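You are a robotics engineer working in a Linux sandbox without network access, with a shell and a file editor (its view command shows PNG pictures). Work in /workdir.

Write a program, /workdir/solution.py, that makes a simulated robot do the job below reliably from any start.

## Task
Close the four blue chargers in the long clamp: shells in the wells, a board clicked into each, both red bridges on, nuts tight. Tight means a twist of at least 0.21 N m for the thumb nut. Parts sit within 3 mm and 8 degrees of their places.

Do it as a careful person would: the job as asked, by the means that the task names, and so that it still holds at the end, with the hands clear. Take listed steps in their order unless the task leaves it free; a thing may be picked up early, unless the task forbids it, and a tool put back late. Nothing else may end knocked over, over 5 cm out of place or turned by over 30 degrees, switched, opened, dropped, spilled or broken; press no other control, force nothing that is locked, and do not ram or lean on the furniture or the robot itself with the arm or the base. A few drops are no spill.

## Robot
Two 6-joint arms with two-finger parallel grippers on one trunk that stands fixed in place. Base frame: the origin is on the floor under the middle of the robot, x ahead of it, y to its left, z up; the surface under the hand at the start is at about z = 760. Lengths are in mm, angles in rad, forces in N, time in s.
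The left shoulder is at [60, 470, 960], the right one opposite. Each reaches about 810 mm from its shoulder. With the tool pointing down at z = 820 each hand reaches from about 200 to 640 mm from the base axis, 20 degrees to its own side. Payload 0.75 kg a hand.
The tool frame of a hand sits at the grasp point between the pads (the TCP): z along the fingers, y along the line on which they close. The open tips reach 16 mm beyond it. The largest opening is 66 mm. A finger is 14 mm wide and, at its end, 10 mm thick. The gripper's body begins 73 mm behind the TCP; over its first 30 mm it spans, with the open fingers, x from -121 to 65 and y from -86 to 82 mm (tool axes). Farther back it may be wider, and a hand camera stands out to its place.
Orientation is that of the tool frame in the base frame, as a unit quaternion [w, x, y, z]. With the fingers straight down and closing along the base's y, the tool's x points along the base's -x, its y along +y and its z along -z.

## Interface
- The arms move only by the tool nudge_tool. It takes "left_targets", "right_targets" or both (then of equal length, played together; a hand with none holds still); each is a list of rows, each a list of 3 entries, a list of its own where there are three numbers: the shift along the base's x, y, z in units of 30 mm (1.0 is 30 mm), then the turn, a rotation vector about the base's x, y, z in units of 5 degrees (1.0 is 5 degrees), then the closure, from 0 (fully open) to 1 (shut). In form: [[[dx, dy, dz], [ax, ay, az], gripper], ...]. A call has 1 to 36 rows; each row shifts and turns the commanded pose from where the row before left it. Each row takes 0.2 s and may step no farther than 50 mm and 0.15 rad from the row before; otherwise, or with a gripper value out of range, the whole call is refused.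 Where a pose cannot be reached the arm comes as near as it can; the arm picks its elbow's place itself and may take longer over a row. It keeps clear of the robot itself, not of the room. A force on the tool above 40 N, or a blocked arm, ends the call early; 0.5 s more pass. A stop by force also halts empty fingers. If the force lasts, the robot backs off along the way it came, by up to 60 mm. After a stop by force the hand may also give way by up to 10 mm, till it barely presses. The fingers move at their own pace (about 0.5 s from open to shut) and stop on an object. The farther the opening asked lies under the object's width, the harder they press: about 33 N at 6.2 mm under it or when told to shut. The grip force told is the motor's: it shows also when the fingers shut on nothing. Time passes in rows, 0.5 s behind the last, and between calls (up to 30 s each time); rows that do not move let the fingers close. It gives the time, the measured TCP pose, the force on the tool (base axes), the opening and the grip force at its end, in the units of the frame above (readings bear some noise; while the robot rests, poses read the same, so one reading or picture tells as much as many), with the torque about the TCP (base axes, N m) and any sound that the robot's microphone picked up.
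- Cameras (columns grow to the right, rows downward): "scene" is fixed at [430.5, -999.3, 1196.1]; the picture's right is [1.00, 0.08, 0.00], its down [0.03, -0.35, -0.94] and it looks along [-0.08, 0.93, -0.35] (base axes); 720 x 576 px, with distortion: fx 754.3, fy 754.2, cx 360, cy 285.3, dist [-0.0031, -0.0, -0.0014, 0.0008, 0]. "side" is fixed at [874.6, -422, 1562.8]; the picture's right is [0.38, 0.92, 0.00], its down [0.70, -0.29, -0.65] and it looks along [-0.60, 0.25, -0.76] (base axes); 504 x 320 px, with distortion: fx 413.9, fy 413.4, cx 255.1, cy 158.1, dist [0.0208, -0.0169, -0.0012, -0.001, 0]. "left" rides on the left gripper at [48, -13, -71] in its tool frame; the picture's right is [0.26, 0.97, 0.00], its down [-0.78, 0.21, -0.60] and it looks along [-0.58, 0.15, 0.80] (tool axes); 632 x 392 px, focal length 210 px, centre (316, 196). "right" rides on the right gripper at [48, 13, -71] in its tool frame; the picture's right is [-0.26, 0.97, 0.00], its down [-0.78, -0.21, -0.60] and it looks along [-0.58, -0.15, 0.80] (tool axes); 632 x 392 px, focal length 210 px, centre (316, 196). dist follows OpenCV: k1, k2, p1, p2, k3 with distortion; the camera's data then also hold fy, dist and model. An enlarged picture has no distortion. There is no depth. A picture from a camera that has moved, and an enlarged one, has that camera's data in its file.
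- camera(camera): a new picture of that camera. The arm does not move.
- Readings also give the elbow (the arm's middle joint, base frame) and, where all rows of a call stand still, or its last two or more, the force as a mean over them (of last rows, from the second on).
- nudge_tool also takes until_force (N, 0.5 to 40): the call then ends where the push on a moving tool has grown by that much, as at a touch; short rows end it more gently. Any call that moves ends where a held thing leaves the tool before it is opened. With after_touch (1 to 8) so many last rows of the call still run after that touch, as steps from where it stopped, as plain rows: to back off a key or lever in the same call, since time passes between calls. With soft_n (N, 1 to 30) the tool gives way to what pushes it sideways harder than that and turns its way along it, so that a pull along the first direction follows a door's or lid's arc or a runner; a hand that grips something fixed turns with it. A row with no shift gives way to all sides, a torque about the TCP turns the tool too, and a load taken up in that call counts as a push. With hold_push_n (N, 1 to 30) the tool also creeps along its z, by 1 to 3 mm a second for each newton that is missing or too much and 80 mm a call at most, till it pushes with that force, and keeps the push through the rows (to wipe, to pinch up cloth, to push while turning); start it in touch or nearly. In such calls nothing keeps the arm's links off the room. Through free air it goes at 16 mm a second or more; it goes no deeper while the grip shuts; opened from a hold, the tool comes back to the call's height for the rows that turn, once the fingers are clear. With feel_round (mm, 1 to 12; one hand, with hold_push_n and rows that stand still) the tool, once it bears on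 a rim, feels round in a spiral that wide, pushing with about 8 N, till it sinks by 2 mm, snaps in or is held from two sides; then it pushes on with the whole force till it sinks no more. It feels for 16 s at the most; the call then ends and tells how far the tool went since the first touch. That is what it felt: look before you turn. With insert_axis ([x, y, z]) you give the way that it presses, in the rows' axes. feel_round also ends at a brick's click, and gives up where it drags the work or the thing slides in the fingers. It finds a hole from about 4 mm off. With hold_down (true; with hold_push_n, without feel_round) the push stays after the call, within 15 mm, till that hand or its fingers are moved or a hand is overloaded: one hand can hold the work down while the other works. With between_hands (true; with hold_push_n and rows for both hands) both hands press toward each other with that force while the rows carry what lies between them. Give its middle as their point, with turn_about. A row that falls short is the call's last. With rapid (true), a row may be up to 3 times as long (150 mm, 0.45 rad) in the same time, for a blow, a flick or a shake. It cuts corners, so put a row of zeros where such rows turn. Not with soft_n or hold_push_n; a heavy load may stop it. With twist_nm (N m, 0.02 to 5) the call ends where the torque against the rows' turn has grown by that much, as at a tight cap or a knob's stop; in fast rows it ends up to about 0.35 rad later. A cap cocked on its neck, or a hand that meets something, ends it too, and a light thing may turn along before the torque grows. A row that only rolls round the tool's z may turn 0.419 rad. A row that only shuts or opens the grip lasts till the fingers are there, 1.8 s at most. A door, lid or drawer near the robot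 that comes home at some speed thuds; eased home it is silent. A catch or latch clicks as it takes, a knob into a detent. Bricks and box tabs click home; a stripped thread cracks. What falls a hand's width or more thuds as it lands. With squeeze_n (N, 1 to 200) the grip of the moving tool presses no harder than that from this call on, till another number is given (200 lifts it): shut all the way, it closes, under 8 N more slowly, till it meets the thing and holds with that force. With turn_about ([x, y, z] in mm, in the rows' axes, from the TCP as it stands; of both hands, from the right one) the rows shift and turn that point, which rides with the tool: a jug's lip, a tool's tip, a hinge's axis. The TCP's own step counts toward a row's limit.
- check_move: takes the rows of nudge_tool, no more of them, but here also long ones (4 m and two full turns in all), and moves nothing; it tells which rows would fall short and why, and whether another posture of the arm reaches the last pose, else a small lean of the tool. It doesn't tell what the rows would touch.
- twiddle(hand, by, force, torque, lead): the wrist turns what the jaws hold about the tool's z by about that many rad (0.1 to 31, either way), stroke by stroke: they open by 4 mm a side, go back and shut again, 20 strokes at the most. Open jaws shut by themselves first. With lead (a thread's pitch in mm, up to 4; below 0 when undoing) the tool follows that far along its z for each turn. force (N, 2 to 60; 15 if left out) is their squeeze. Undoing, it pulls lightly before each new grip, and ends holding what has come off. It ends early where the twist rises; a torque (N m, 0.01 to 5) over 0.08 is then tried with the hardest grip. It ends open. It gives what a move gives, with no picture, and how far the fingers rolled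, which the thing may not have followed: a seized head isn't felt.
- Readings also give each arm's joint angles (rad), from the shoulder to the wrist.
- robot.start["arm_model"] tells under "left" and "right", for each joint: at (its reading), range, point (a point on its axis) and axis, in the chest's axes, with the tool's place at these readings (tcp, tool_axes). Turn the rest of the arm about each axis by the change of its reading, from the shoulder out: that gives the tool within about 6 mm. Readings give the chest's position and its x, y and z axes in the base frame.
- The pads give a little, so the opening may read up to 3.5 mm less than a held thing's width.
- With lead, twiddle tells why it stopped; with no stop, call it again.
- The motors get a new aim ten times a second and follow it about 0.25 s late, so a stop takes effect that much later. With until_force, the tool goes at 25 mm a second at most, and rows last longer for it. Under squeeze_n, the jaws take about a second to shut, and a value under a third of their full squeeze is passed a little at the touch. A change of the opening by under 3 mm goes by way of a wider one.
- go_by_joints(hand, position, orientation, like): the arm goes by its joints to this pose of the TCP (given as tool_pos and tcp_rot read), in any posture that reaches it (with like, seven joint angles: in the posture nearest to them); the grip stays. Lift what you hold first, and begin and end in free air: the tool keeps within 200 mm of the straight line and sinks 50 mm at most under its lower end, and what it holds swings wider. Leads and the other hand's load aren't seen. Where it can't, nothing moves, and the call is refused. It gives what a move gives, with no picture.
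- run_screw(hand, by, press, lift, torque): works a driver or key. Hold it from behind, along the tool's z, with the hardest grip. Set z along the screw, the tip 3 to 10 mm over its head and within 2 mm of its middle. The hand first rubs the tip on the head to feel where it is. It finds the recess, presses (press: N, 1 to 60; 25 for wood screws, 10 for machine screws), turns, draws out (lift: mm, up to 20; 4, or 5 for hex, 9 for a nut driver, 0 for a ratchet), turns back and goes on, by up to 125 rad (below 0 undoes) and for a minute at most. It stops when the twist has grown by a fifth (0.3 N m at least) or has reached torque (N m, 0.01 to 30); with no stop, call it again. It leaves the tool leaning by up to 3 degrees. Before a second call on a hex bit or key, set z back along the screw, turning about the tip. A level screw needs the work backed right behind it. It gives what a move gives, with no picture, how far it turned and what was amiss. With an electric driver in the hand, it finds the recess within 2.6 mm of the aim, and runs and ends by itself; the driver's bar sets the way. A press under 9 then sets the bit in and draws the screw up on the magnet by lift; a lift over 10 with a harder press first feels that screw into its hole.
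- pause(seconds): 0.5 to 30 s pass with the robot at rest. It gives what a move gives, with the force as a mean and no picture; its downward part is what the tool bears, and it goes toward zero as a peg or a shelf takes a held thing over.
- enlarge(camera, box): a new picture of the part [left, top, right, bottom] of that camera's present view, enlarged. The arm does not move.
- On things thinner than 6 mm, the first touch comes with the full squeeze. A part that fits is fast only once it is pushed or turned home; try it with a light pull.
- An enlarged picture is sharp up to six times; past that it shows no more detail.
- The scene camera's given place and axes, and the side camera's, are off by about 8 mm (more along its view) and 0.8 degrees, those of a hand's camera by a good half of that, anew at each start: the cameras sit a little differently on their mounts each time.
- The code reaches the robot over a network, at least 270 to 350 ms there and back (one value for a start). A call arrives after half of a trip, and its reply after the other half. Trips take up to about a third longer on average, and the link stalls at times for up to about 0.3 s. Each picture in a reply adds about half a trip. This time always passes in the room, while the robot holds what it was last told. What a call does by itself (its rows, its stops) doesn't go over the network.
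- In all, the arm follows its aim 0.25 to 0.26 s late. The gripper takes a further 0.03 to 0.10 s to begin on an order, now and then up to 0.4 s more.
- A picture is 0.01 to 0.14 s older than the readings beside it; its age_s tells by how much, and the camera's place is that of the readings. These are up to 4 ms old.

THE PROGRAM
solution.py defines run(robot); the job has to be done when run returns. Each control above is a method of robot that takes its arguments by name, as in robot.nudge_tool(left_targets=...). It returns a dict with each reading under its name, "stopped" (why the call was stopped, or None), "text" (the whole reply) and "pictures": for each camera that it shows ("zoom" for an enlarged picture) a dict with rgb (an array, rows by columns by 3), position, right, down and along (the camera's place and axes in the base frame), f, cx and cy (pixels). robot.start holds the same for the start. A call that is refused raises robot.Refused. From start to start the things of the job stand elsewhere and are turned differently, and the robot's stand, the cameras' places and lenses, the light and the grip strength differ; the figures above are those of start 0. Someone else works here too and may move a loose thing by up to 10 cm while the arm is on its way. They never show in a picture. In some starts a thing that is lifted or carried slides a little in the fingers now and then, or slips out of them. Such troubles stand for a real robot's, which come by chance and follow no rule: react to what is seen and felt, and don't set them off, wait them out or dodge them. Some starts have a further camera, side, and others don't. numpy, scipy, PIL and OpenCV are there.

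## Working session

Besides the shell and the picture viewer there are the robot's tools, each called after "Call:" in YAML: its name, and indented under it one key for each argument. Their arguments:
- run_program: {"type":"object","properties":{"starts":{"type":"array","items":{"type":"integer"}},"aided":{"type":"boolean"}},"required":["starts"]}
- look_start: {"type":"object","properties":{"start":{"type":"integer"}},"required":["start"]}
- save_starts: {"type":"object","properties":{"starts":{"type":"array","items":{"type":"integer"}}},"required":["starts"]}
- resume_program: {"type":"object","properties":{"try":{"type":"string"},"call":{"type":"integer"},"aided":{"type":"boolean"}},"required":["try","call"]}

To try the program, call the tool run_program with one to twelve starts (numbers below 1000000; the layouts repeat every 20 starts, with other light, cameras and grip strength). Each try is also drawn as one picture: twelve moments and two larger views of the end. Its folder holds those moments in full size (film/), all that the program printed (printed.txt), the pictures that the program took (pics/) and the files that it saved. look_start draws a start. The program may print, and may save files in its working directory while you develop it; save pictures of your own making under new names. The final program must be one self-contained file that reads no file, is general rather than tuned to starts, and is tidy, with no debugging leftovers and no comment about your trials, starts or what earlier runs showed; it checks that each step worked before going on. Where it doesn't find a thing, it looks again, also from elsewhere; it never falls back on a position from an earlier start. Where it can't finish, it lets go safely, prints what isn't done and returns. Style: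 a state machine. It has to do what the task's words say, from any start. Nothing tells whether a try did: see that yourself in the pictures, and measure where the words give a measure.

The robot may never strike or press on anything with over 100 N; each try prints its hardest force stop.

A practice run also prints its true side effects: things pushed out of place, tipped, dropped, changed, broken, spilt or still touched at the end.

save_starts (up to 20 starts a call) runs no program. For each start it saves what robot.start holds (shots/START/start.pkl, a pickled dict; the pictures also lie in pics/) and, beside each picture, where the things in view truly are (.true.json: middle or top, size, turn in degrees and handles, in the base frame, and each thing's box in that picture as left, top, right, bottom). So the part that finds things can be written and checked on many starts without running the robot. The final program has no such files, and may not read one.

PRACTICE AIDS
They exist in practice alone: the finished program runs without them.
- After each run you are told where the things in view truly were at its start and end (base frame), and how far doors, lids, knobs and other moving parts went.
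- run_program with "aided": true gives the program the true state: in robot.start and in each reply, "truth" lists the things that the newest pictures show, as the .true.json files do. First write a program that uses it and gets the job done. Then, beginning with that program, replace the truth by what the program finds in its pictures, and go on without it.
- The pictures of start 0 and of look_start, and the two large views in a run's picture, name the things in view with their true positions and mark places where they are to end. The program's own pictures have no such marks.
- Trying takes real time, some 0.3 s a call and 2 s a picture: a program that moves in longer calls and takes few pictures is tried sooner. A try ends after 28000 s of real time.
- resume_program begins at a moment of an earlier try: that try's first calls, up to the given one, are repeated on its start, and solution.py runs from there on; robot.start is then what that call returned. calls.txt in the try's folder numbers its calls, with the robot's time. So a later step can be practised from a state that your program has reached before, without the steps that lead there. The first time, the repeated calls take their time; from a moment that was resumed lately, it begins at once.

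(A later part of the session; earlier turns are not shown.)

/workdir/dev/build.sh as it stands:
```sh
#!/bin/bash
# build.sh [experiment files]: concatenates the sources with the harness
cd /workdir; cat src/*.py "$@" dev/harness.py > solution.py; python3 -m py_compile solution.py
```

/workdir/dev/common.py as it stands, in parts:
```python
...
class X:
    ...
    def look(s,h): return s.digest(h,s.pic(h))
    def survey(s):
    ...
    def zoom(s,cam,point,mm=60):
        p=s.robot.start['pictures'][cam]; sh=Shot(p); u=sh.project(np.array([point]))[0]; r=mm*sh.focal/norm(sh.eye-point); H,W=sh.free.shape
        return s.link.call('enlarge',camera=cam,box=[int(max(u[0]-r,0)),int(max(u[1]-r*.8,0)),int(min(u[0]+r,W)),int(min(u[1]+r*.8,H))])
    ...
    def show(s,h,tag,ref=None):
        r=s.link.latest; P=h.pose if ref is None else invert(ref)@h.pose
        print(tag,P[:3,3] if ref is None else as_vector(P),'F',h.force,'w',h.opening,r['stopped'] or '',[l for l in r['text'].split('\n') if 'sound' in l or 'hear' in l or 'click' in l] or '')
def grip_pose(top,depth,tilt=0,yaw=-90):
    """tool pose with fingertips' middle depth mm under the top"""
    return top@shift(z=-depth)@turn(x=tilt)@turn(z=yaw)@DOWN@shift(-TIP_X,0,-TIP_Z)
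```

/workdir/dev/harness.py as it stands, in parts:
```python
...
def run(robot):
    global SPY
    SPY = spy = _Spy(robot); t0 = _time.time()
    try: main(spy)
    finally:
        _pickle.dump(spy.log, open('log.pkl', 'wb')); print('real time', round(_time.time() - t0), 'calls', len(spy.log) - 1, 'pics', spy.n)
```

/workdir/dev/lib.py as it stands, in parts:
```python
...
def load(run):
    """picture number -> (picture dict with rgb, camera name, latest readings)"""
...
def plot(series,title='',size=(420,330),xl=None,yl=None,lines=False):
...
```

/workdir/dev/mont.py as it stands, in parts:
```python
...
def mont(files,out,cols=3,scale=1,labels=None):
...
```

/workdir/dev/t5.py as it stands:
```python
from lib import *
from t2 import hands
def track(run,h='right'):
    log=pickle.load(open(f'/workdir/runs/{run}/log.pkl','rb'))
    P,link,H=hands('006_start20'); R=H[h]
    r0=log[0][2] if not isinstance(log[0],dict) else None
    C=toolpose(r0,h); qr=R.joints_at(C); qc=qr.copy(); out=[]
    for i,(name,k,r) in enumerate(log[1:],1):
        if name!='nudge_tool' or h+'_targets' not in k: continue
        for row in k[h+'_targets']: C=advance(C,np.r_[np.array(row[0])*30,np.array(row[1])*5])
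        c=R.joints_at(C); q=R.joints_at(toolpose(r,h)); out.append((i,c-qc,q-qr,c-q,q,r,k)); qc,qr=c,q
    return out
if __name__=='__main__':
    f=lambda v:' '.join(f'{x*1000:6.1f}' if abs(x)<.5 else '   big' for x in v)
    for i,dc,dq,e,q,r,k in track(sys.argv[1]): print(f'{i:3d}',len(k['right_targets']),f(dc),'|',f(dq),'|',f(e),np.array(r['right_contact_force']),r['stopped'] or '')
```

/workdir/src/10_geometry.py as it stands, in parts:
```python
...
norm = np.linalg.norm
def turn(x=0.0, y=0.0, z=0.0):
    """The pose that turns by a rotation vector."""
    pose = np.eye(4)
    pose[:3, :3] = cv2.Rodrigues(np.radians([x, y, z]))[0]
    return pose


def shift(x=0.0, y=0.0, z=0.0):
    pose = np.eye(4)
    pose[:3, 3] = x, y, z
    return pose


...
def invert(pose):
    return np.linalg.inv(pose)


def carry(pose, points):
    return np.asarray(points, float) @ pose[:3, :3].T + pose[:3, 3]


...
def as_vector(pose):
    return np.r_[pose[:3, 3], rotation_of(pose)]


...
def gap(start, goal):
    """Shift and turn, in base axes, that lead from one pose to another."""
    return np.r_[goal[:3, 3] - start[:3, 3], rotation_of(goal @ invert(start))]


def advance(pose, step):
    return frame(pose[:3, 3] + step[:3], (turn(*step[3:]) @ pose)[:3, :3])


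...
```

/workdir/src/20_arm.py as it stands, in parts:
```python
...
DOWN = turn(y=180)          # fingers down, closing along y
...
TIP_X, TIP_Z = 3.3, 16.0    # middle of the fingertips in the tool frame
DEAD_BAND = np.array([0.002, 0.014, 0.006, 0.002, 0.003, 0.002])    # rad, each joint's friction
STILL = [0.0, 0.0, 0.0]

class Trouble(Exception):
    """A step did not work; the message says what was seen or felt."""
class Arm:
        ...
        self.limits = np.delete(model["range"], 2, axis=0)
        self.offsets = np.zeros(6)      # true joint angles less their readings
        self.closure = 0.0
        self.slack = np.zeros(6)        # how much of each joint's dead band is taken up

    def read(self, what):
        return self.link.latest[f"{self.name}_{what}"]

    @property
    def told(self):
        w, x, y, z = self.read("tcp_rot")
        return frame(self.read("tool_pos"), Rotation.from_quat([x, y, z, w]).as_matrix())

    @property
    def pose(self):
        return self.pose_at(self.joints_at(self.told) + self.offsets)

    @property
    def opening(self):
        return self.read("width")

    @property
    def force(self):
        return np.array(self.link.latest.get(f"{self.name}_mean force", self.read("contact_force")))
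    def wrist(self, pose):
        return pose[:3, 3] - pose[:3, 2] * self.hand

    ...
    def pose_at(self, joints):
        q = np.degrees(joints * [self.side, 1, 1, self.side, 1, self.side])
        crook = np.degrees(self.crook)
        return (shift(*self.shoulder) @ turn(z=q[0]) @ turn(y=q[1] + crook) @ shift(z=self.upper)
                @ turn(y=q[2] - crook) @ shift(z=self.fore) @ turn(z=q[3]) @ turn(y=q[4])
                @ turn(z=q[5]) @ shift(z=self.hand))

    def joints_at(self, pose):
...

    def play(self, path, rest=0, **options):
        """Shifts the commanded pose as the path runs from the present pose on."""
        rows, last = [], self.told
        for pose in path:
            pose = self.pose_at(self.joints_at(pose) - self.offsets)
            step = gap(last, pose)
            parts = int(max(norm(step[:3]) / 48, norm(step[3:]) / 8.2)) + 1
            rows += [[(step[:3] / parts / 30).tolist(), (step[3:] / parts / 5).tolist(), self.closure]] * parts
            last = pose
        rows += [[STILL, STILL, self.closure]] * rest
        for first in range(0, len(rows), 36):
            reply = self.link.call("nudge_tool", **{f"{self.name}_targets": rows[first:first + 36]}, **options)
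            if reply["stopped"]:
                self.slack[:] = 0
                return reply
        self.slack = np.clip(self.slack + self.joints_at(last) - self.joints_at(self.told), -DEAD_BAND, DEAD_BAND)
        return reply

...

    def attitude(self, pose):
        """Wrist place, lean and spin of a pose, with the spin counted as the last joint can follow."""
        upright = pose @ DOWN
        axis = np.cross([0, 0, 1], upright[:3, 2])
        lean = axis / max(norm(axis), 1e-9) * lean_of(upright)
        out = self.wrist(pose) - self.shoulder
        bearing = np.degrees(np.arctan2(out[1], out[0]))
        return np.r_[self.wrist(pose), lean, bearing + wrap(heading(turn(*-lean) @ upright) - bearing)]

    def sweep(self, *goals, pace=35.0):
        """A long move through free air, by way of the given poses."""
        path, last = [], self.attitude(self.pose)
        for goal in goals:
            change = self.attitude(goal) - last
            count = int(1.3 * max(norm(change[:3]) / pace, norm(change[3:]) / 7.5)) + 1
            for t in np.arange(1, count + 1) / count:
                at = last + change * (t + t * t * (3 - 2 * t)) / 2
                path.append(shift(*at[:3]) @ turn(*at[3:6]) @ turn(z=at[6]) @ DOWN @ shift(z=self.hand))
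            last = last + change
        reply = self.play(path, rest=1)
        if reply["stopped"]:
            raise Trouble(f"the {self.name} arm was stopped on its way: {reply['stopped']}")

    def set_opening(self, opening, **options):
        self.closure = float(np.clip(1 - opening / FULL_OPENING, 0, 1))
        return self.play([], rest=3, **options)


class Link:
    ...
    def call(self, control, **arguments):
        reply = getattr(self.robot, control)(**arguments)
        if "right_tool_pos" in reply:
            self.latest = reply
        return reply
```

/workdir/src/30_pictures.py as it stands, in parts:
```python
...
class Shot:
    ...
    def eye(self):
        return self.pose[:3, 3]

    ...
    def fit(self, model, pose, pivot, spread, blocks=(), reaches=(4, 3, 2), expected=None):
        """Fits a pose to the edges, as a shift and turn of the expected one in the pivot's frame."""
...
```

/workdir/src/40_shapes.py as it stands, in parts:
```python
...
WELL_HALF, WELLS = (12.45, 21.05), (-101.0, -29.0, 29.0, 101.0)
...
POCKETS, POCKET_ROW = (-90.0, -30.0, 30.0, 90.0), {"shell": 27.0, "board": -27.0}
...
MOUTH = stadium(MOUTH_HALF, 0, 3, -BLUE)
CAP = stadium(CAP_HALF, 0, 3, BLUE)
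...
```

View /workdir/tmp/m.png

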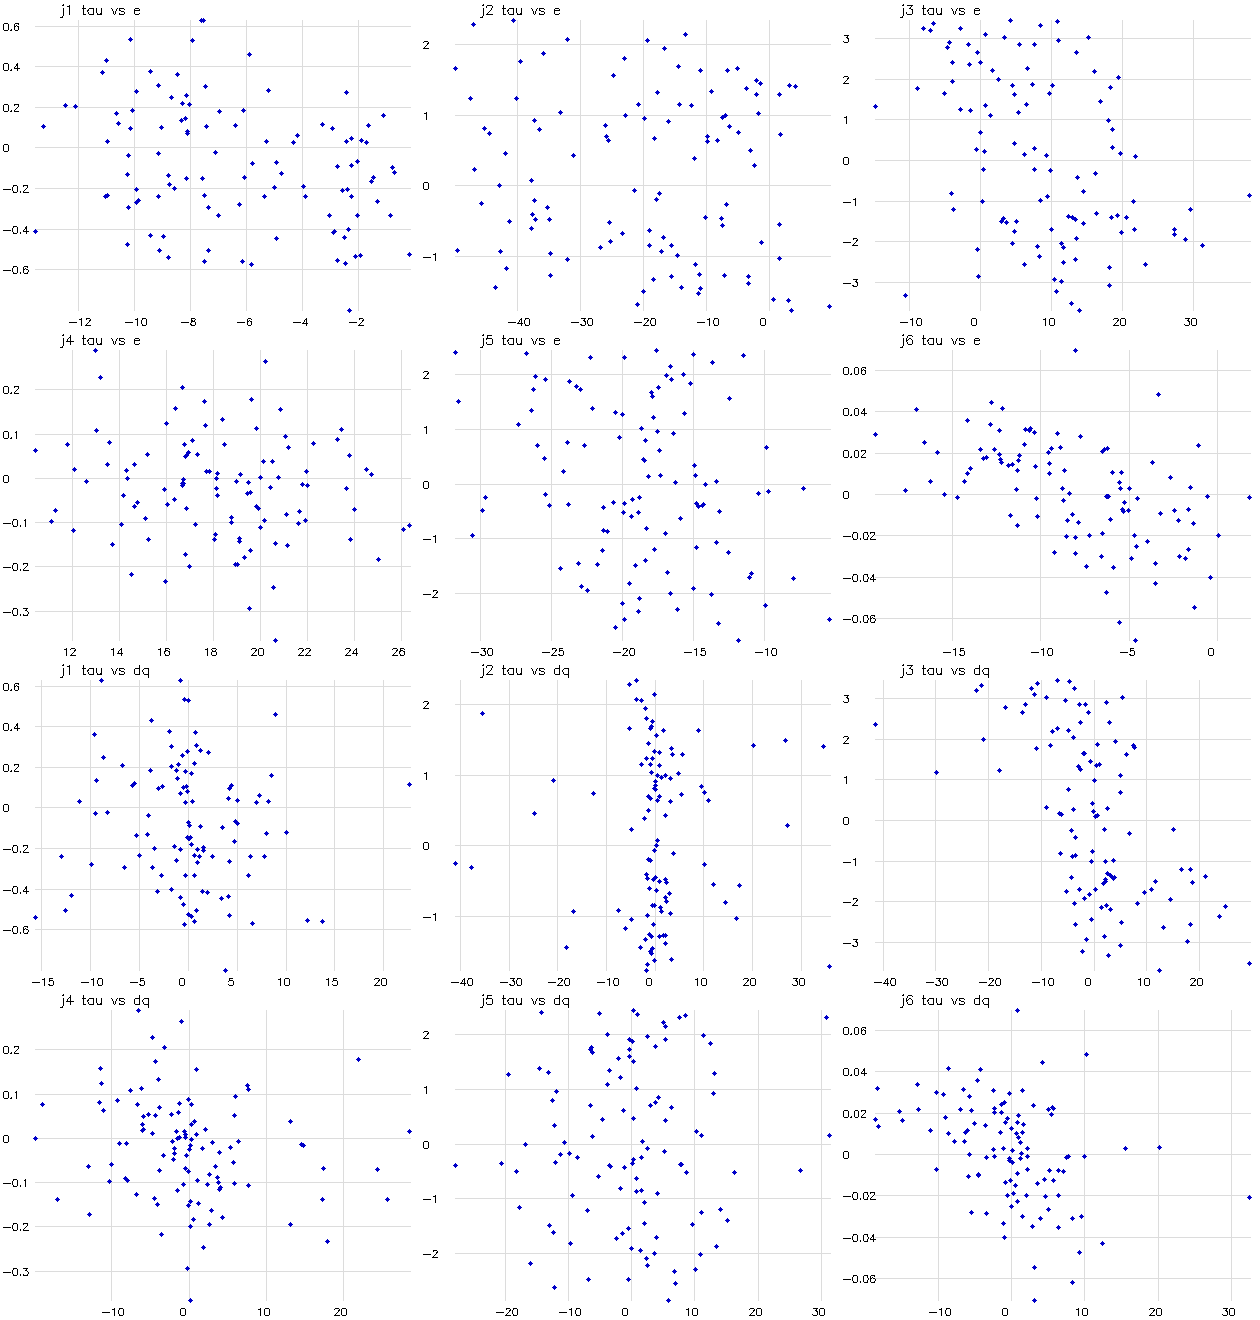

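```bash
cd /workdir && cat > dev/t6.py <<'E'
from t5 import *
d=track('008_start12')[1:]; ims=[]
Q=np.array([x[4] for x in d])*1000; E=np.array([x[3] for x in d])*1000; J=np.delete(np.array([x[5]['right_joint angles'] for x in d]),2,1)*1000
print((Q-J).mean(0),(Q-J).std(0))
n=np.arange(len(d))
for j in(0,1,2,4): ims.append(plot([(n,Q[:,j]+E[:,j]-np.mean(E[:,j])),(n,Q[:,j]),(n,J[:,j]+np.mean(Q[:,j]-J[:,j]))],f'j{j+1} cmd(blue) read(red) joint(green)',size=(1700,300),lines=True))
mont(ims,'/workdir/tmp/m.png',1,1,['']*12)
E
python3 dev/t6.py
```

```text
[ 0.09 -1.07  0.73 -0.58  0.86  0.91] [0.66 1.27 1.9  0.89 1.88 1.05]
```

View /workdir/tmp/m.png

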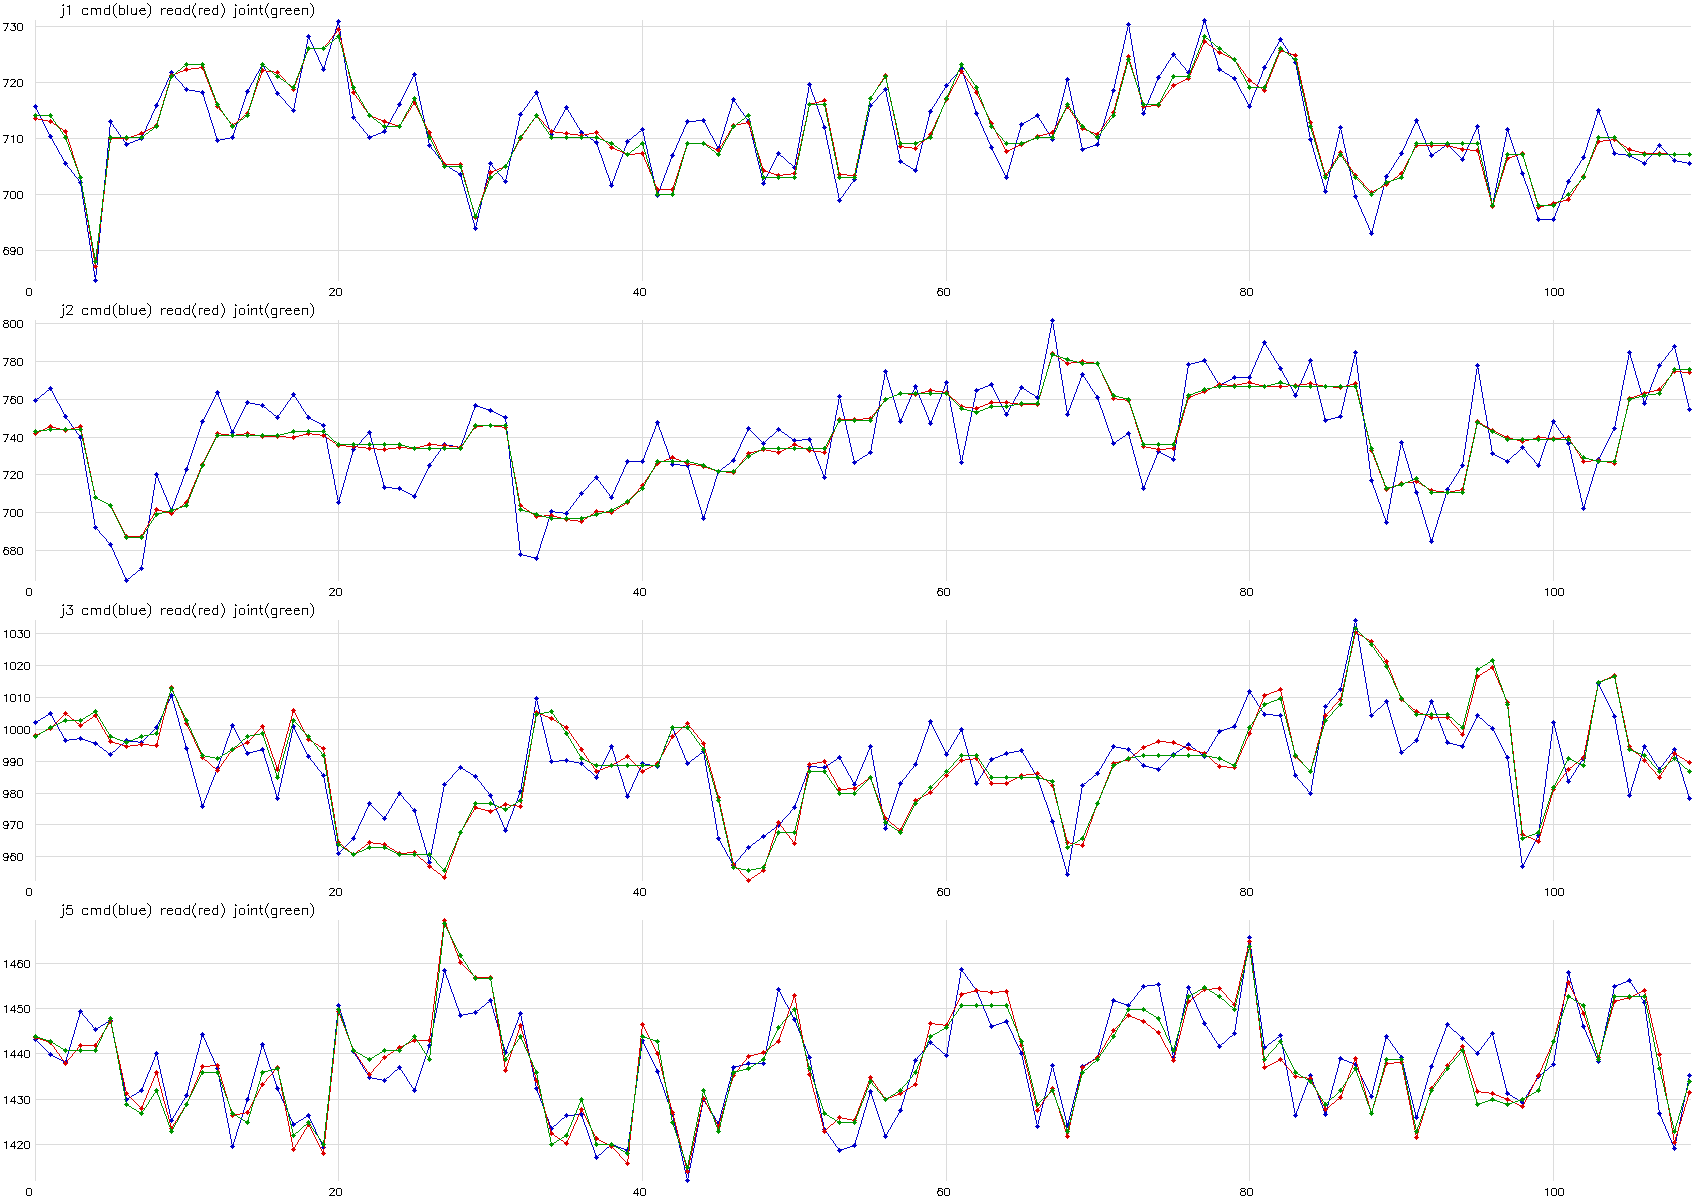

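```bash
cd /workdir && cat > dev/t6.py <<'E'
from t5 import *
from scipy.optimize import least_squares
ims=[]
for run in('008_start12','008_start3'):
    d=track(run)[1:]
    Q=np.delete(np.array([x[5]['right_joint angles'] for x in d]),2,1)*1000; C=np.array([x[4]+x[3] for x in d])*1000; E=C-Q; n=np.arange(len(d))
    for j in range(6):
        def feats(mode):
            F=[np.ones(len(n)-2)]
            if mode>=1: F+=[E[2:,1]-E[:,1].mean(),E[1:-1,1]-E[:,1].mean()]
            if mode>=2: F+=[np.diff(C,axis=0)[1:,k] for k in range(6)]
            if mode>=3: F+=[E[1:-1,k]-E[:,k].mean() for k in(0,2,3,4,5)]
            return np.array(F).T
        for mode in range(4):
            F=feats(mode)
            def res(v): 
                aim=C[2:,j]-F@v[1:]; return np.clip(Q[1:-1,j],aim-v[0],aim+v[0])-Q[2:,j]
            s=min((least_squares(res,np.r_[b,E[:,j].mean(),np.zeros(F.shape[1]-1)]) for b in(1,4,10,20)),key=lambda s:s.cost)
            if j in(1,2,4) or mode==0: print(run[-2:],j+1,mode,res(s.x).std().round(2),s.x)
    ims.append(plot([(n,E[:,j]-E[:,j].mean()) for j in(1,2,4)],'e2 blue e3 red e5 green',size=(1700,300),lines=True))
mont(ims,'/workdir/tmp/m.png',1,1,['']*12)
E
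python3 dev/t6.py
```

```text
12 1 0 1.68 [ 3.42 -6.14]
12 2 0 2.84 [ 21.53 -23.32]
12 2 1 0.0 [ -0.   -20.82   1.     0.  ]
12 2 2 0.0 [ -0.   -20.82   1.     0.    -0.     0.    -0.    -0.    -0.    -0.  ]
12 2 3 0.0 [ -0.   -20.82   1.     0.    -0.     0.     0.     0.     0.     0.     0.    -0.    -0.    -0.    -0.  ]
12 3 0 5.48 [9.84 8.89]
12 3 1 5.37 [ 9.63  8.62 -0.06 -0.09]
12 3 2 5.0 [ 8.59  8.43 -0.39  0.13 -0.07  0.22  0.07 -0.02  0.14  0.06]
12 3 3 4.67 [ 7.82  8.33 -0.38  0.09 -0.05  0.2   0.12 -0.03  0.13  0.04 -0.41  0.08  0.06 -0.15 -0.5 ]
12 4 0 2.26 [ 2.92 17.71]
12 5 0 4.24 [  3.29 -17.9 ]
12 5 1 4.22 [  3.39 -17.87  -0.02   0.02]
12 5 2 4.09 [  4.03 -17.82   0.1   -0.07  -0.03  -0.09  -0.06   0.01  -0.06  -0.02]
12 5 3 3.94 [  2.91 -17.78   0.09  -0.06   0.    -0.07  -0.07  -0.01   0.02   0.02   0.04  -0.08   0.15   0.1    0.2 ]
12 6 0 2.54 [ 4.01 -7.03]
t3 1 0 1.3 [ 3.22 -6.32]
t3 2 0 2.49 [ 23.09 -32.87]
t3 2 1 0.0 [  0.   -29.45   1.    -0.  ]
t3 2 2 0.0 [ -0.   -29.45   1.    -0.    -0.    -0.     0.     0.     0.     0.  ]
t3 2 3 0.0 [ -0.   -29.45   1.    -0.     0.    -0.     0.     0.    -0.    -0.     0.    -0.    -0.     0.    -0.  ]
t3 3 0 6.01 [ 7.53 23.69]
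t3 3 1 5.6 [ 7.04 23.56 -0.18 -0.06]
t3 3 2 5.26 [ 8.63 23.87 -0.58  0.24  0.07  0.28 -0.07  0.04 -0.11  0.13]
t3 3 3 4.86 [ 5.3  24.18 -0.49  0.23  0.03  0.23  0.14  0.03 -0.03  0.03  0.25  0.2   0.28 -0.21 -0.43]
t3 4 0 2.02 [ 2.56 15.65]
t3 5 0 5.09 [  3.66 -31.27]
t3 5 1 4.85 [  4.23 -31.17   0.13  -0.01]
t3 5 2 4.5 [  2.92 -31.71   0.35  -0.18  -0.03  -0.16  -0.07  -0.05   0.16  -0.03]
t3 5 3 4.08 [-25.67 -57.08   0.11  -0.03   0.04  -0.02  -0.06  -0.03   0.3    0.01   0.01  -0.06   0.02   0.33   0.14]
t3 6 0 2.44 [ 4.43 -8.85]
```

View /workdir/tmp/m.png

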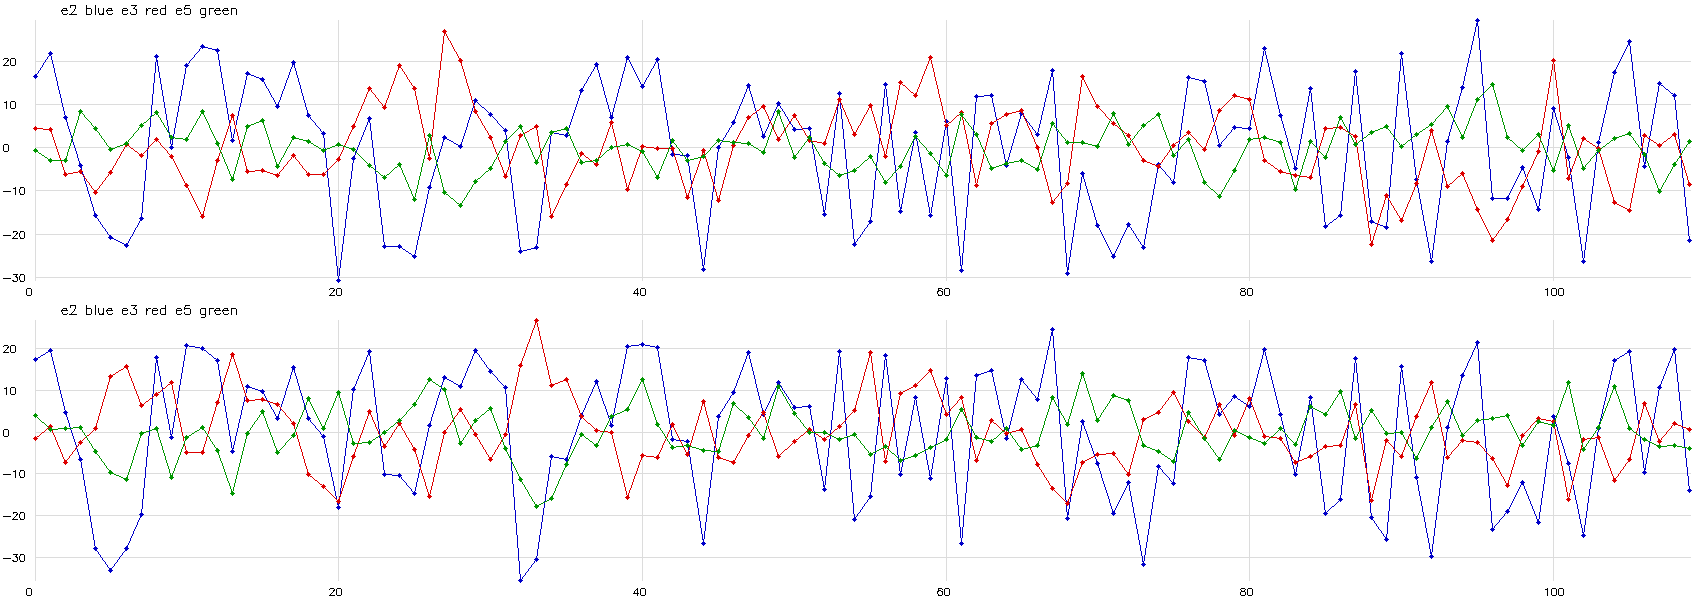

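```bash
cd /workdir && python3 - <<'E'
p='src/20_arm.py'; s=open(p).read()
s=s.replace('''DEAD_BAND = np.array([0.002, 0.014, 0.006, 0.002, 0.003, 0.002])    # rad, each joint's friction
''','')
a=s.index('    def play(self'); b=s.index('    def attitude(')
s=s[:a]+'''    def dead_band(self, pose):
        """How far, in rad, each joint's command must lead before the joint moves; the shoulder's grows with its load."""
        out = norm((self.wrist(pose) - self.shoulder)[:2])
        return np.array([3.0, 4 + 0.03 * out, 7.0, 2.5, 3.0, 3.5]) / 1000

    def play(self, path, rest=0, **options):
        """Runs through a path of joint angles, with each joint's command leading by its dead band."""
        start = self.joints
        last, lead, commanded, rows = start, self.slack, self.pose_at(start - self.offsets + self.slack), []
        band = self.dead_band(commanded)
        for joints in path:
            band = self.dead_band(self.pose_at(joints))
            way = np.clip((joints - last) / 0.004, -1, 1)
            last, lead = joints, lead + abs(way) * (np.sign(way) * band - lead)
            aim = self.pose_at(joints - self.offsets + lead)
            step, commanded = gap(commanded, aim), aim
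            parts = int(max(norm(step[:3]) / 48, norm(step[3:]) / 8.2)) + 1
            rows += [[(step[:3] / parts / 30).tolist(), (step[3:] / parts / 5).tolist(), self.closure]] * parts
        rows += [[STILL, STILL, self.closure]] * rest
        for first in range(0, len(rows), 36):
            reply = self.link.call("nudge_tool", **{f"{self.name}_targets": rows[first:first + 36]}, **options)
            if reply["stopped"]:
                self.slack = np.zeros(6)
                return reply
        self.slack = np.clip(lead + last - self.joints, -band, band)
        return reply

    def slide(self, goal, pace=8.0, rest=0, **options):
        """A short straight move."""
        start = self.pose
        step = gap(start, goal)
        count = int(max(norm(step[:3]) / pace, norm(step[3:]) / 4)) + 1
        return self.play([self.joints_at(advance(start, step * (i + 1) / count)) for i in range(count)], rest, **options)

    def trim(self, goal, point, rest=0):
        """One small move of a point that rides with the tool; the stiff big joints rest where they can."""
        joints, here = self.joints, self.pose @ point
        miss = gap(here, goal)
        slopes = np.transpose([gap(here, self.pose_at(joints + 0.001 * unit) @ point) for unit in np.eye(6)])
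        weights, used = 1 / np.array([0.3, 0.3, 1.5, 0.6, 0.6, 0.5]), np.ones(6, bool)
        change = np.linalg.solve(slopes, miss)
        for joint in (1, 2):
            if abs(change[joint]) < 4:
                used[joint], change = False, np.zeros(6)
                change[used] = np.linalg.lstsq(slopes[:, used] * weights[:, None], miss * weights, rcond=None)[0]
        if self.play([joints + change / 1000], rest)["stopped"]:
            raise Trouble(f"the {self.name} arm was stopped in a short move")

    def settle(self, goal, point=np.eye(4), sideways=0.6, upward=2.0, tries=8):
        """Corrects the place of a point that rides with the tool until it reads as the goal."""
        for _ in range(tries):
            miss = gap(self.pose @ point, goal)
            if norm(miss[:2]) < sideways and abs(miss[2]) < upward and norm(miss[3:]) < 0.7 + sideways:
                return True
            if norm(miss[:3]) < 8:
                self.trim(goal, point)
            elif self.slide(goal @ invert(point))["stopped"]:
                raise Trouble(f"the {self.name} arm was stopped in a short move")
        return False

'''+s[b:]
s=s.replace('''    @property
    def pose(self):
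        return self.pose_at(self.joints_at(self.told) + self.offsets)
''','''    @property
    def joints(self):
        return self.joints_at(self.told) + self.offsets

    @property
    def pose(self):
        return self.pose_at(self.joints)
''')
s=s.replace("path.append(shift(*at[:3]) @ turn(*at[3:6]) @ turn(z=at[6]) @ DOWN @ shift(z=self.hand))",
"pose = shift(*at[:3]) @ turn(*at[3:6]) @ turn(z=at[6]) @ DOWN @ shift(z=self.hand)\n                path.append(self.joints_at(pose))")
open(p,'w').write(s)
E
cat > dev/harness.py <<'E'


# ---- development harness
import pickle as _pickle, time as _time, os as _os
np.set_printoptions(precision=2, suppress=True, linewidth=200)
class _End(BaseException): pass
class _Spy:
    """Logs every call; with REPLAY=(run folder, calls) first answers from that run's log."""
    def __init__(s, robot, replay):
        s._r = robot; s.Refused = robot.Refused; s.log = []; s.n = 0; s.old = []; s.start = robot.start
        if replay:
            s.dir = '/workdir/runs/' + replay[0]; s.old = _pickle.load(open(s.dir + '/log.pkl', 'rb'))[:replay[1] + 1]
            s.start = s._fill(s.old[0][2])
        s.log.append(('start', {}, s._strip(s.start)))
    def _fill(s, r):
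        return {**r, 'pictures': {c: {**p, 'rgb': cv2.imread(s.dir + '/' + p['file'])[:, :, ::-1]} for c, p in r['pictures'].items()}}
    def _strip(s, r):
        out = {k: v for k, v in r.items() if k != 'pictures'}; out['pictures'] = {}
        for c, p in r.get('pictures', {}).items():
            s.n += 1; f = f'p{s.n:03d}.png'
            if not getattr(s._r, 'offline', 0): cv2.imwrite(f, np.ascontiguousarray(p['rgb'][:, :, ::-1]))
            out['pictures'][c] = {**{k: v for k, v in p.items() if k != 'rgb'}, 'file': f}
            p['file'] = f
        return out
    @property
    def live(s): return len(s.log) >= len(s.old)
    def __getattr__(s, name):
        def f(**k):
            if not s.live:
                was, k, r = s.old[len(s.log)]; assert was == name, (len(s.log), was, name); r = s._fill(r)
            elif getattr(s._r, 'offline', 0): raise _End
            else: r = getattr(s._r, name)(**k)
            s.log.append((name, k, s._strip(r))); return r
        return f
_print = print
def print(*a, **k):
    if SPY.live or getattr(SPY._r, 'offline', 0): _print(f'[{len(SPY.log) - 1}]', *a, **k)
_run = globals().get('run')
def run(robot):
    global SPY
    SPY = spy = _Spy(robot, globals().get('REPLAY')); t0 = _time.time()
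    try: (globals().get('main') or _run)(spy)
    except _End: pass
    finally:
        if not getattr(robot, 'offline', 0): _pickle.dump(spy.log, open('log.pkl', 'wb'))
        _print('real time', round(_time.time() - t0), 'calls', len(spy.log) - 1, 'pics', spy.n)
E
cat >> dev/common.py <<'E'
def lower(x,h,goal,point,limit=8,step=3,tag='',dead=0,log=True,n=30):
    """closed-loop descent of a riding point to goal; stops on force"""
    base=None; out=[]
    for i in range(n):
        miss=gap(h.pose@point,goal)
        if miss[2]>-.5: break
        d=norm(miss[:2]); keep=min(dead/max(d,1e-6),1)
        h.trim(shift(-miss[0]*keep,-miss[1]*keep,max(-miss[2]-step,0))@goal,point)
        e=-gap(h.pose@point,goal); F=h.force; t=x.link.latest['text']
        out.append(f'({e[0]:.1f} {e[1]:.1f} z{e[2]:.1f} t{norm(e[3:]):.1f} F{F[0]:.0f},{F[1]:.0f},{F[2]:.1f}{" SOUND" if "sound" in t or "click" in t else ""})')
        if F[2]>3+limit: break
    if log: print(tag,*out)
def raise_(x,h,dz,step=6):
    g=h.pose; out=[]
    for i in range(12):
        miss=gap(h.pose,shift(z=dz)@g)
        if miss[2]<1.5: break
        h.trim(shift(z=-max(miss[2]-step,0)+dz)@g,np.eye(4)); e=gap(g,h.pose); F=h.force
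        out.append(f'({e[0]:.1f} {e[1]:.1f} z{e[2]:.1f} t{norm(e[3:]):.1f} F{F[2]:.1f})')
    print('raise',*out)
def pick(x,h,kind,i,tilt=0):
    A=x.A; height,depth,edges,w={'shell':(33,16,MOUTH,34),'board':(21.8,9,CAP,30)}[kind]
    top=lambda:A.pose('tray')@shift(POCKET_ROW[kind],POCKETS[i],height)
    h.sweep(shift(z=70)@grip_pose(top(),depth,tilt)); h.set_opening(w)
    h.settle(shift(z=depth+15)@grip_pose(top(),depth,tilt),sideways=2,upward=4); s=x.look(h)
    f=s.fit(lambda e:edges,top(),top(),[2,2,.3,.5,.5,3]); print(kind,f.support,as_vector(invert(top())@f.pose))
    g=grip_pose(top()@shift(*as_vector(invert(top())@f.pose)[:2])@turn(z=as_vector(invert(top())@f.pose)[5]),depth,tilt)
    tip=shift(TIP_X,0,TIP_Z)
    lower(x,h,shift(z=1)@g@tip,tip,step=7,tag='reach'); print(h.settle(g@tip,tip,.5,1.5))
    h.set_opening(0); x.show(h,'shut',g); x.held=invert(h.pose)@f.pose; x.full[kind][i]=0
    raise_(x,h,25); h.slide(shift(z=60)@h.pose,pace=20)
    s=x.look(h); f=s.fit(lambda e:edges,s.tool@x.held,s.tool@x.held,[1,2,1,2,.5,.5]); print('held',f.support,as_vector(invert(s.tool@x.held)@f.pose))
E
cat > dev/e7.py <<'E'
def main(robot):
    x=X(robot); x.survey(); R=x.R; A=x.A
    pick(x,R,'shell',0)
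    well=lambda:A.pose('clamp')@shift(y=WELLS[3])
    R.sweep(well()@shift(z=130)@invert(x.held))
    foot=x.held@shift(z=-42)
    R.settle(well()@shift(z=25),foot,1.5,3); x.look(R)
    lower(x,R,well()@shift(z=3),foot,step=6,tag='near'); print(R.settle(well()@shift(z=3),foot))
    lower(x,R,well()@shift(z=-30),foot,tag='in',dead=.7); x.zoom('scene',carry(well(),[0,0,20]),50)
    R.set_opening(34); x.show(R,'open'); x.held=None; x.wells[3]=1; raise_(x,R,25); s=x.look(R)
    f=s.fit(lambda e:MOUTH,well()@shift(z=28),well()@shift(z=28),[2,2,6,.5,.5,3],reaches=(8,5,3,2)); print('seated',f.support,as_vector(invert(well())@f.pose))
    R.slide(shift(z=60)@R.pose,pace=20)
    pick(x,R,'board',0); x.zoom('scene',carry(R.pose,[0,0,25]),35); x.zoom('side',carry(R.pose,[0,0,25]),35)
    x.link.call('enlarge',camera='right',box=[230,70,410,182])
    g=R.pose; R.sweep(shift(*g[:3,3])@turn(z=0)@DOWN); x.zoom('scene',carry(R.pose,[0,0,25]),35); x.zoom('side',carry(R.pose,[0,0,25]),35)
    R.sweep(well()@shift(z=28+80)@invert(x.held)); x.look(R)
E
dev/build.sh dev/common.py dev/e7.py
```

```text
(no output)
```

Call:
run_program:
  starts: [12]

```text
start 12: the program ran to its end; ended at 0 s after 0 calls; force stops 0; side effects: none; picture: runs/009_start12/film.png
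truly, at the start (base frame, mm): blue shell middle [472.0, 80.0, 793.0], turned -90.0 degrees; blue shell middle [472.0, 20.0, 793.0], turned -90.0 degrees; blue shell middle [472.0, -40.0, 793.0], turned -90.0 degrees; blue shell middle [472.0, -100.0, 793.0], turned -90.0 degrees; red bridge middle [331.0, -9.0, 767.0], turned 129.0 degrees; red bridge middle [340.0, -194.0, 767.0], turned 157.0 degrees; tested board middle [418.0, 80.0, 791.0], turned -90.0 degrees; tested board middle [418.0, 20.0, 791.0], turned -90.0 degrees; tested board middle [418.0, -40.0, 791.0], turned -90.0 degrees; tested board middle [418.0, -100.0, 791.0], turned -90.0 degrees; thumb nut middle [302.0, -388.0, 768.0], turned 41.0 degrees; thumb nut middle [364.0, -403.0, 768.0], turned -41.0 degrees; grey kit tray middle [445.0, -10.0, 774.0], turned -90.0 degrees; fitted charger board middle [617.0, -114.0, 770.0], turned -105.0 degrees; fitted charger board middle [641.0, -216.0, 770.0], turned -50.0 degrees; charger middle [628.0, -117.0, 770.0], turned -105.0 degrees
truly, at the end (base frame, mm): blue shell middle [472.0, 80.0, 793.0], turned -90.0 degrees; blue shell middle [472.0, 20.0, 793.0], turned -90.0 degrees; blue shell middle [472.0, -40.0, 793.0], turned -90.0 degrees; blue shell middle [472.0, -100.0, 793.0], turned -90.0 degrees; red bridge middle [331.0, -9.0, 767.0], turned 129.0 degrees; red bridge middle [340.0, -194.0, 767.0], turned 157.0 degrees; tested board middle [418.0, 80.0, 791.0], turned -90.0 degrees; tested board middle [418.0, 20.0, 791.0], turned -90.0 degrees; tested board middle [418.0, -40.0, 791.0], turned -90.0 degrees; tested board middle [418.0, -100.0, 791.0], turned -90.0 degrees; thumb nut middle [302.0, -388.0, 768.0], turned 41.0 degrees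; thumb nut middle [364.0, -403.0, 768.0], turned -41.0 degrees; grey kit tray middle [445.0, -10.0, 774.0], turned -90.0 degrees; fitted charger board middle [617.0, -114.0, 770.0], turned -105.0 degrees; fitted charger board middle [641.0, -216.0, 770.0], turned -50.0 degrees; charger middle [628.0, -117.0, 770.0], turned -105.0 degrees
real time 0 calls 0 pics 4
```

```bash
cd /workdir && sed -i "s/getattr(s._r, 'offline', 0)/_OFF/g; s/getattr(SPY._r, 'offline', 0)/_OFF/g; s/getattr(robot, 'offline', 0)/_OFF/g; s/^class _End/_OFF = globals().get('_OFF', 0)\nclass _End/" dev/harness.py && dev/build.sh dev/common.py dev/e7.py
```

```text
(no output)
```

Call:
run_program:
  starts: [12]

```text
start 12: the program ran to its end; ended at 127 s after 97 calls; force stops 0; side effects: lot board is still touched; picture: runs/010_start12/film.png
truly, at the start (base frame, mm): blue shell middle [472.0, 80.0, 793.0], turned -90.0 degrees; blue shell middle [472.0, 20.0, 793.0], turned -90.0 degrees; blue shell middle [472.0, -40.0, 793.0], turned -90.0 degrees; blue shell middle [472.0, -100.0, 793.0], turned -90.0 degrees; red bridge middle [331.0, -9.0, 767.0], turned 129.0 degrees; red bridge middle [340.0, -194.0, 767.0], turned 157.0 degrees; tested board middle [418.0, 80.0, 791.0], turned -90.0 degrees; tested board middle [418.0, 20.0, 791.0], turned -90.0 degrees; tested board middle [418.0, -40.0, 791.0], turned -90.0 degrees; tested board middle [418.0, -100.0, 791.0], turned -90.0 degrees; thumb nut middle [302.0, -388.0, 768.0], turned 41.0 degrees; thumb nut middle [364.0, -403.0, 768.0], turned -41.0 degrees; grey kit tray middle [445.0, -10.0, 774.0], turned -90.0 degrees; fitted charger board middle [617.0, -114.0, 770.0], turned -105.0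 degrees; fitted charger board middle [641.0, -216.0, 770.0], turned -50.0 degrees; charger middle [628.0, -117.0, 770.0], turned -105.0 degrees
truly, at the end (base frame, mm): blue shell middle [472.0, 80.0, 793.0], turned -90.0 degrees; blue shell middle [472.0, 20.0, 793.0], turned -90.0 degrees; blue shell middle [473.0, -40.0, 793.0], turned -90.0 degrees; blue shell middle [461.0, -228.0, 792.0], turned -90.0 degrees; red bridge middle [331.0, -9.0, 767.0], turned 129.0 degrees; red bridge middle [340.0, -194.0, 767.0], turned 157.0 degrees; tested board middle [418.0, 80.0, 791.0], turned -90.0 degrees; tested board middle [418.0, 20.0, 791.0], turned -90.0 degrees; tested board middle [419.0, -40.0, 791.0], turned -90.0 degrees; tested board middle [460.0, -228.0, 874.0], turned -90.0 degrees; thumb nut middle [302.0, -388.0, 768.0], turned 41.0 degrees; thumb nut middle [364.0, -403.0, 768.0], turned -41.0 degrees; fitted charger board middle [641.0, -216.0, 770.0], turned -50.0 degrees; charger middle [650.0, -208.0, 770.0], turned -50.0 degrees; fitted charger board middle [617.0, -114.0, 770.0], turned -105.0 degrees; charger middle [628.0, -117.0, 770.0], turned -105.0 degrees
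truly, parts that move: tester power button slides from 0 (shut) to 3 (open) mm: -0 at the start, -0 to -0 on the way, -0 at the end
  -2.19    2.48   -4.67    0.12    0.01    0.03]
 [  -0.05    0.24    0.09    0.75   -0.21    0.26]
 [  -0.51    1.84   17.06   -0.11    0.23   -0.04]
 [ 459.02 -332.41    0.19  443.37  -14.48    0.17]]
[13] p009.png cl 0.78/218 m1 [ 0.75  0.72 -0.55 -0.17  0.22 -0.05] tl 0.85/135 m2 [-0.2   1.05 -1.   -0.16  0.2  -0.03]
[13] shell 1.0 [-0.04  0.53  0.07 -0.11  0.01  0.16]
[17] reach (-1.6 -1.2 z18.8 t0.7 F-9,-9,0.1) (0.3 -0.6 z10.3 t0.2 F3,1,1.4) (-1.9 -1.2 z2.2 t0.1 F1,1,3.2) (-2.5 -1.3 z-4.4 t0.6 F-9,-8,0.4)
[24] True
[25] shut [ 0.3   0.11 -1.25  0.24 -0.    0.06] F [-5.29 -4.43  0.68] w 19.3  
[29] raise (3.3 1.7 z8.2 t0.4 F-2.3) (2.9 1.1 z14.5 t0.6 F-2.6) (-1.6 -0.8 z18.0 t0.6 F-2.5) (-0.5 0.5 z25.1 t0.3 F-4.2)
[31] p010.png cl 0.81/168 m1 [-0.46  0.65  0.33 -0.24  0.08  0.07] tl 0.87/137 m3 [0.87 0.18 0.22 0.01 0.1  0.24]
[31] held 0.9618044133771931 [ 0.14  0.58  0.31 -1.17  0.   -0.02]
[36] p011.png cl 0.78/138 m1 [-0.44 -1.28 -0.97  0.    0.19 -0.11]
[40] near (1.7 0.3 z18.6 t0.2 F2,1,2.5) (-0.7 -0.9 z10.8 t0.3 F0,-0,2.2) (-1.7 -0.2 z3.5 t0.3 F2,0,2.8) (-0.9 0.3 z-1.9 t0.1 F2,1,2.0)
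[48] False
[57] in (0.5 -2.3 z33.8 t0.1 F1,1,2.3) (0.2 -1.2 z31.7 t0.2 F0,-0,1.8) (-0.9 -0.6 z28.0 t0.3 F-1,-0,2.0) (0.2 -0.9 z25.0 t0.4 F1,1,2.5) (-0.2 -0.9 z19.7 t0.1 F-7,-5,0.8) (0.2 -0.6 z15.5 t0.3 F-7,-4,-0.1) (1.0 1.5 z14.6 t0.3 F-2,0,4.2) (1.1 1.7 z13.6 t0.4 F-1,-0,9.7) (1.2 1.7 z13.5 t0.4 F-0,-0,16.3)
[59] open [ 460.3  -231.5   822.39] F [1.35 1.06 0.3 ] w 34.3  
[65] raise (-0.9 -0.8 z1.2 t0.6 F-2.0) (0.2 -0.3 z3.5 t0.1 F-3.2) (0.7 0.8 z9.3 t0.4 F-4.3) (-0.5 0.2 z15.1 t0.2 F-4.4) (-1.1 -0.1 z22.3 t0.1 F-3.6) (0.5 0.9 z27.4 t0.2 F-3.9)
[66] p013.png cl 0.81/171 m0 [ 0.04 -0.16  0.01 -0.07  0.06  0.06]
[66] seated 1.0 [ 0.75  1.34 26.92 -0.04 -0.01  0.68]
[71] p014.png cl 0.75/106 m0 [-0.24  1.42  0.19  0.08 -0.03  0.13] tl 0.93/82 m4 [0.37 1.69 1.   0.12 0.16 0.22]
[71] board 0.8666666666666667 [ 0.47  0.5   0.   -0.04 -0.01  0.35]
[74] reach (-2.5 -1.2 z13.6 t0.7 F-7,-6,0.6) (-0.3 0.2 z4.0 t0.3 F1,2,3.0) (-2.6 -1.8 z-2.3 t0.5 F-7,-6,0.4)
[82] False
[83] shut [ 0.22 -1.01 -0.92 -0.16 -0.01 -0.13] F [ 4.92  4.87 -0.69] w 15.9  
[87] raise (0.2 0.3 z7.1 t0.3 F-3.2) (-0.3 -0.4 z12.5 t0.2 F-4.9) (-0.1 -0.5 z18.5 t0.2 F-4.8) (0.4 0.6 z26.6 t0.4 F-3.0)
[89] p015.png tl 1.00/80 m0 [-0.27 -0.19  0.37 -0.02  0.18  0.16]
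[89] held 0.75 [-0.77  0.53  0.97 -2.12  0.02 -0.  ]
[97] p021.png cl 0.83/95 m1 [-0.07 -0.89 -0.16  0.01  0.1  -0.08]
real time 137 calls 97 pics 21
```

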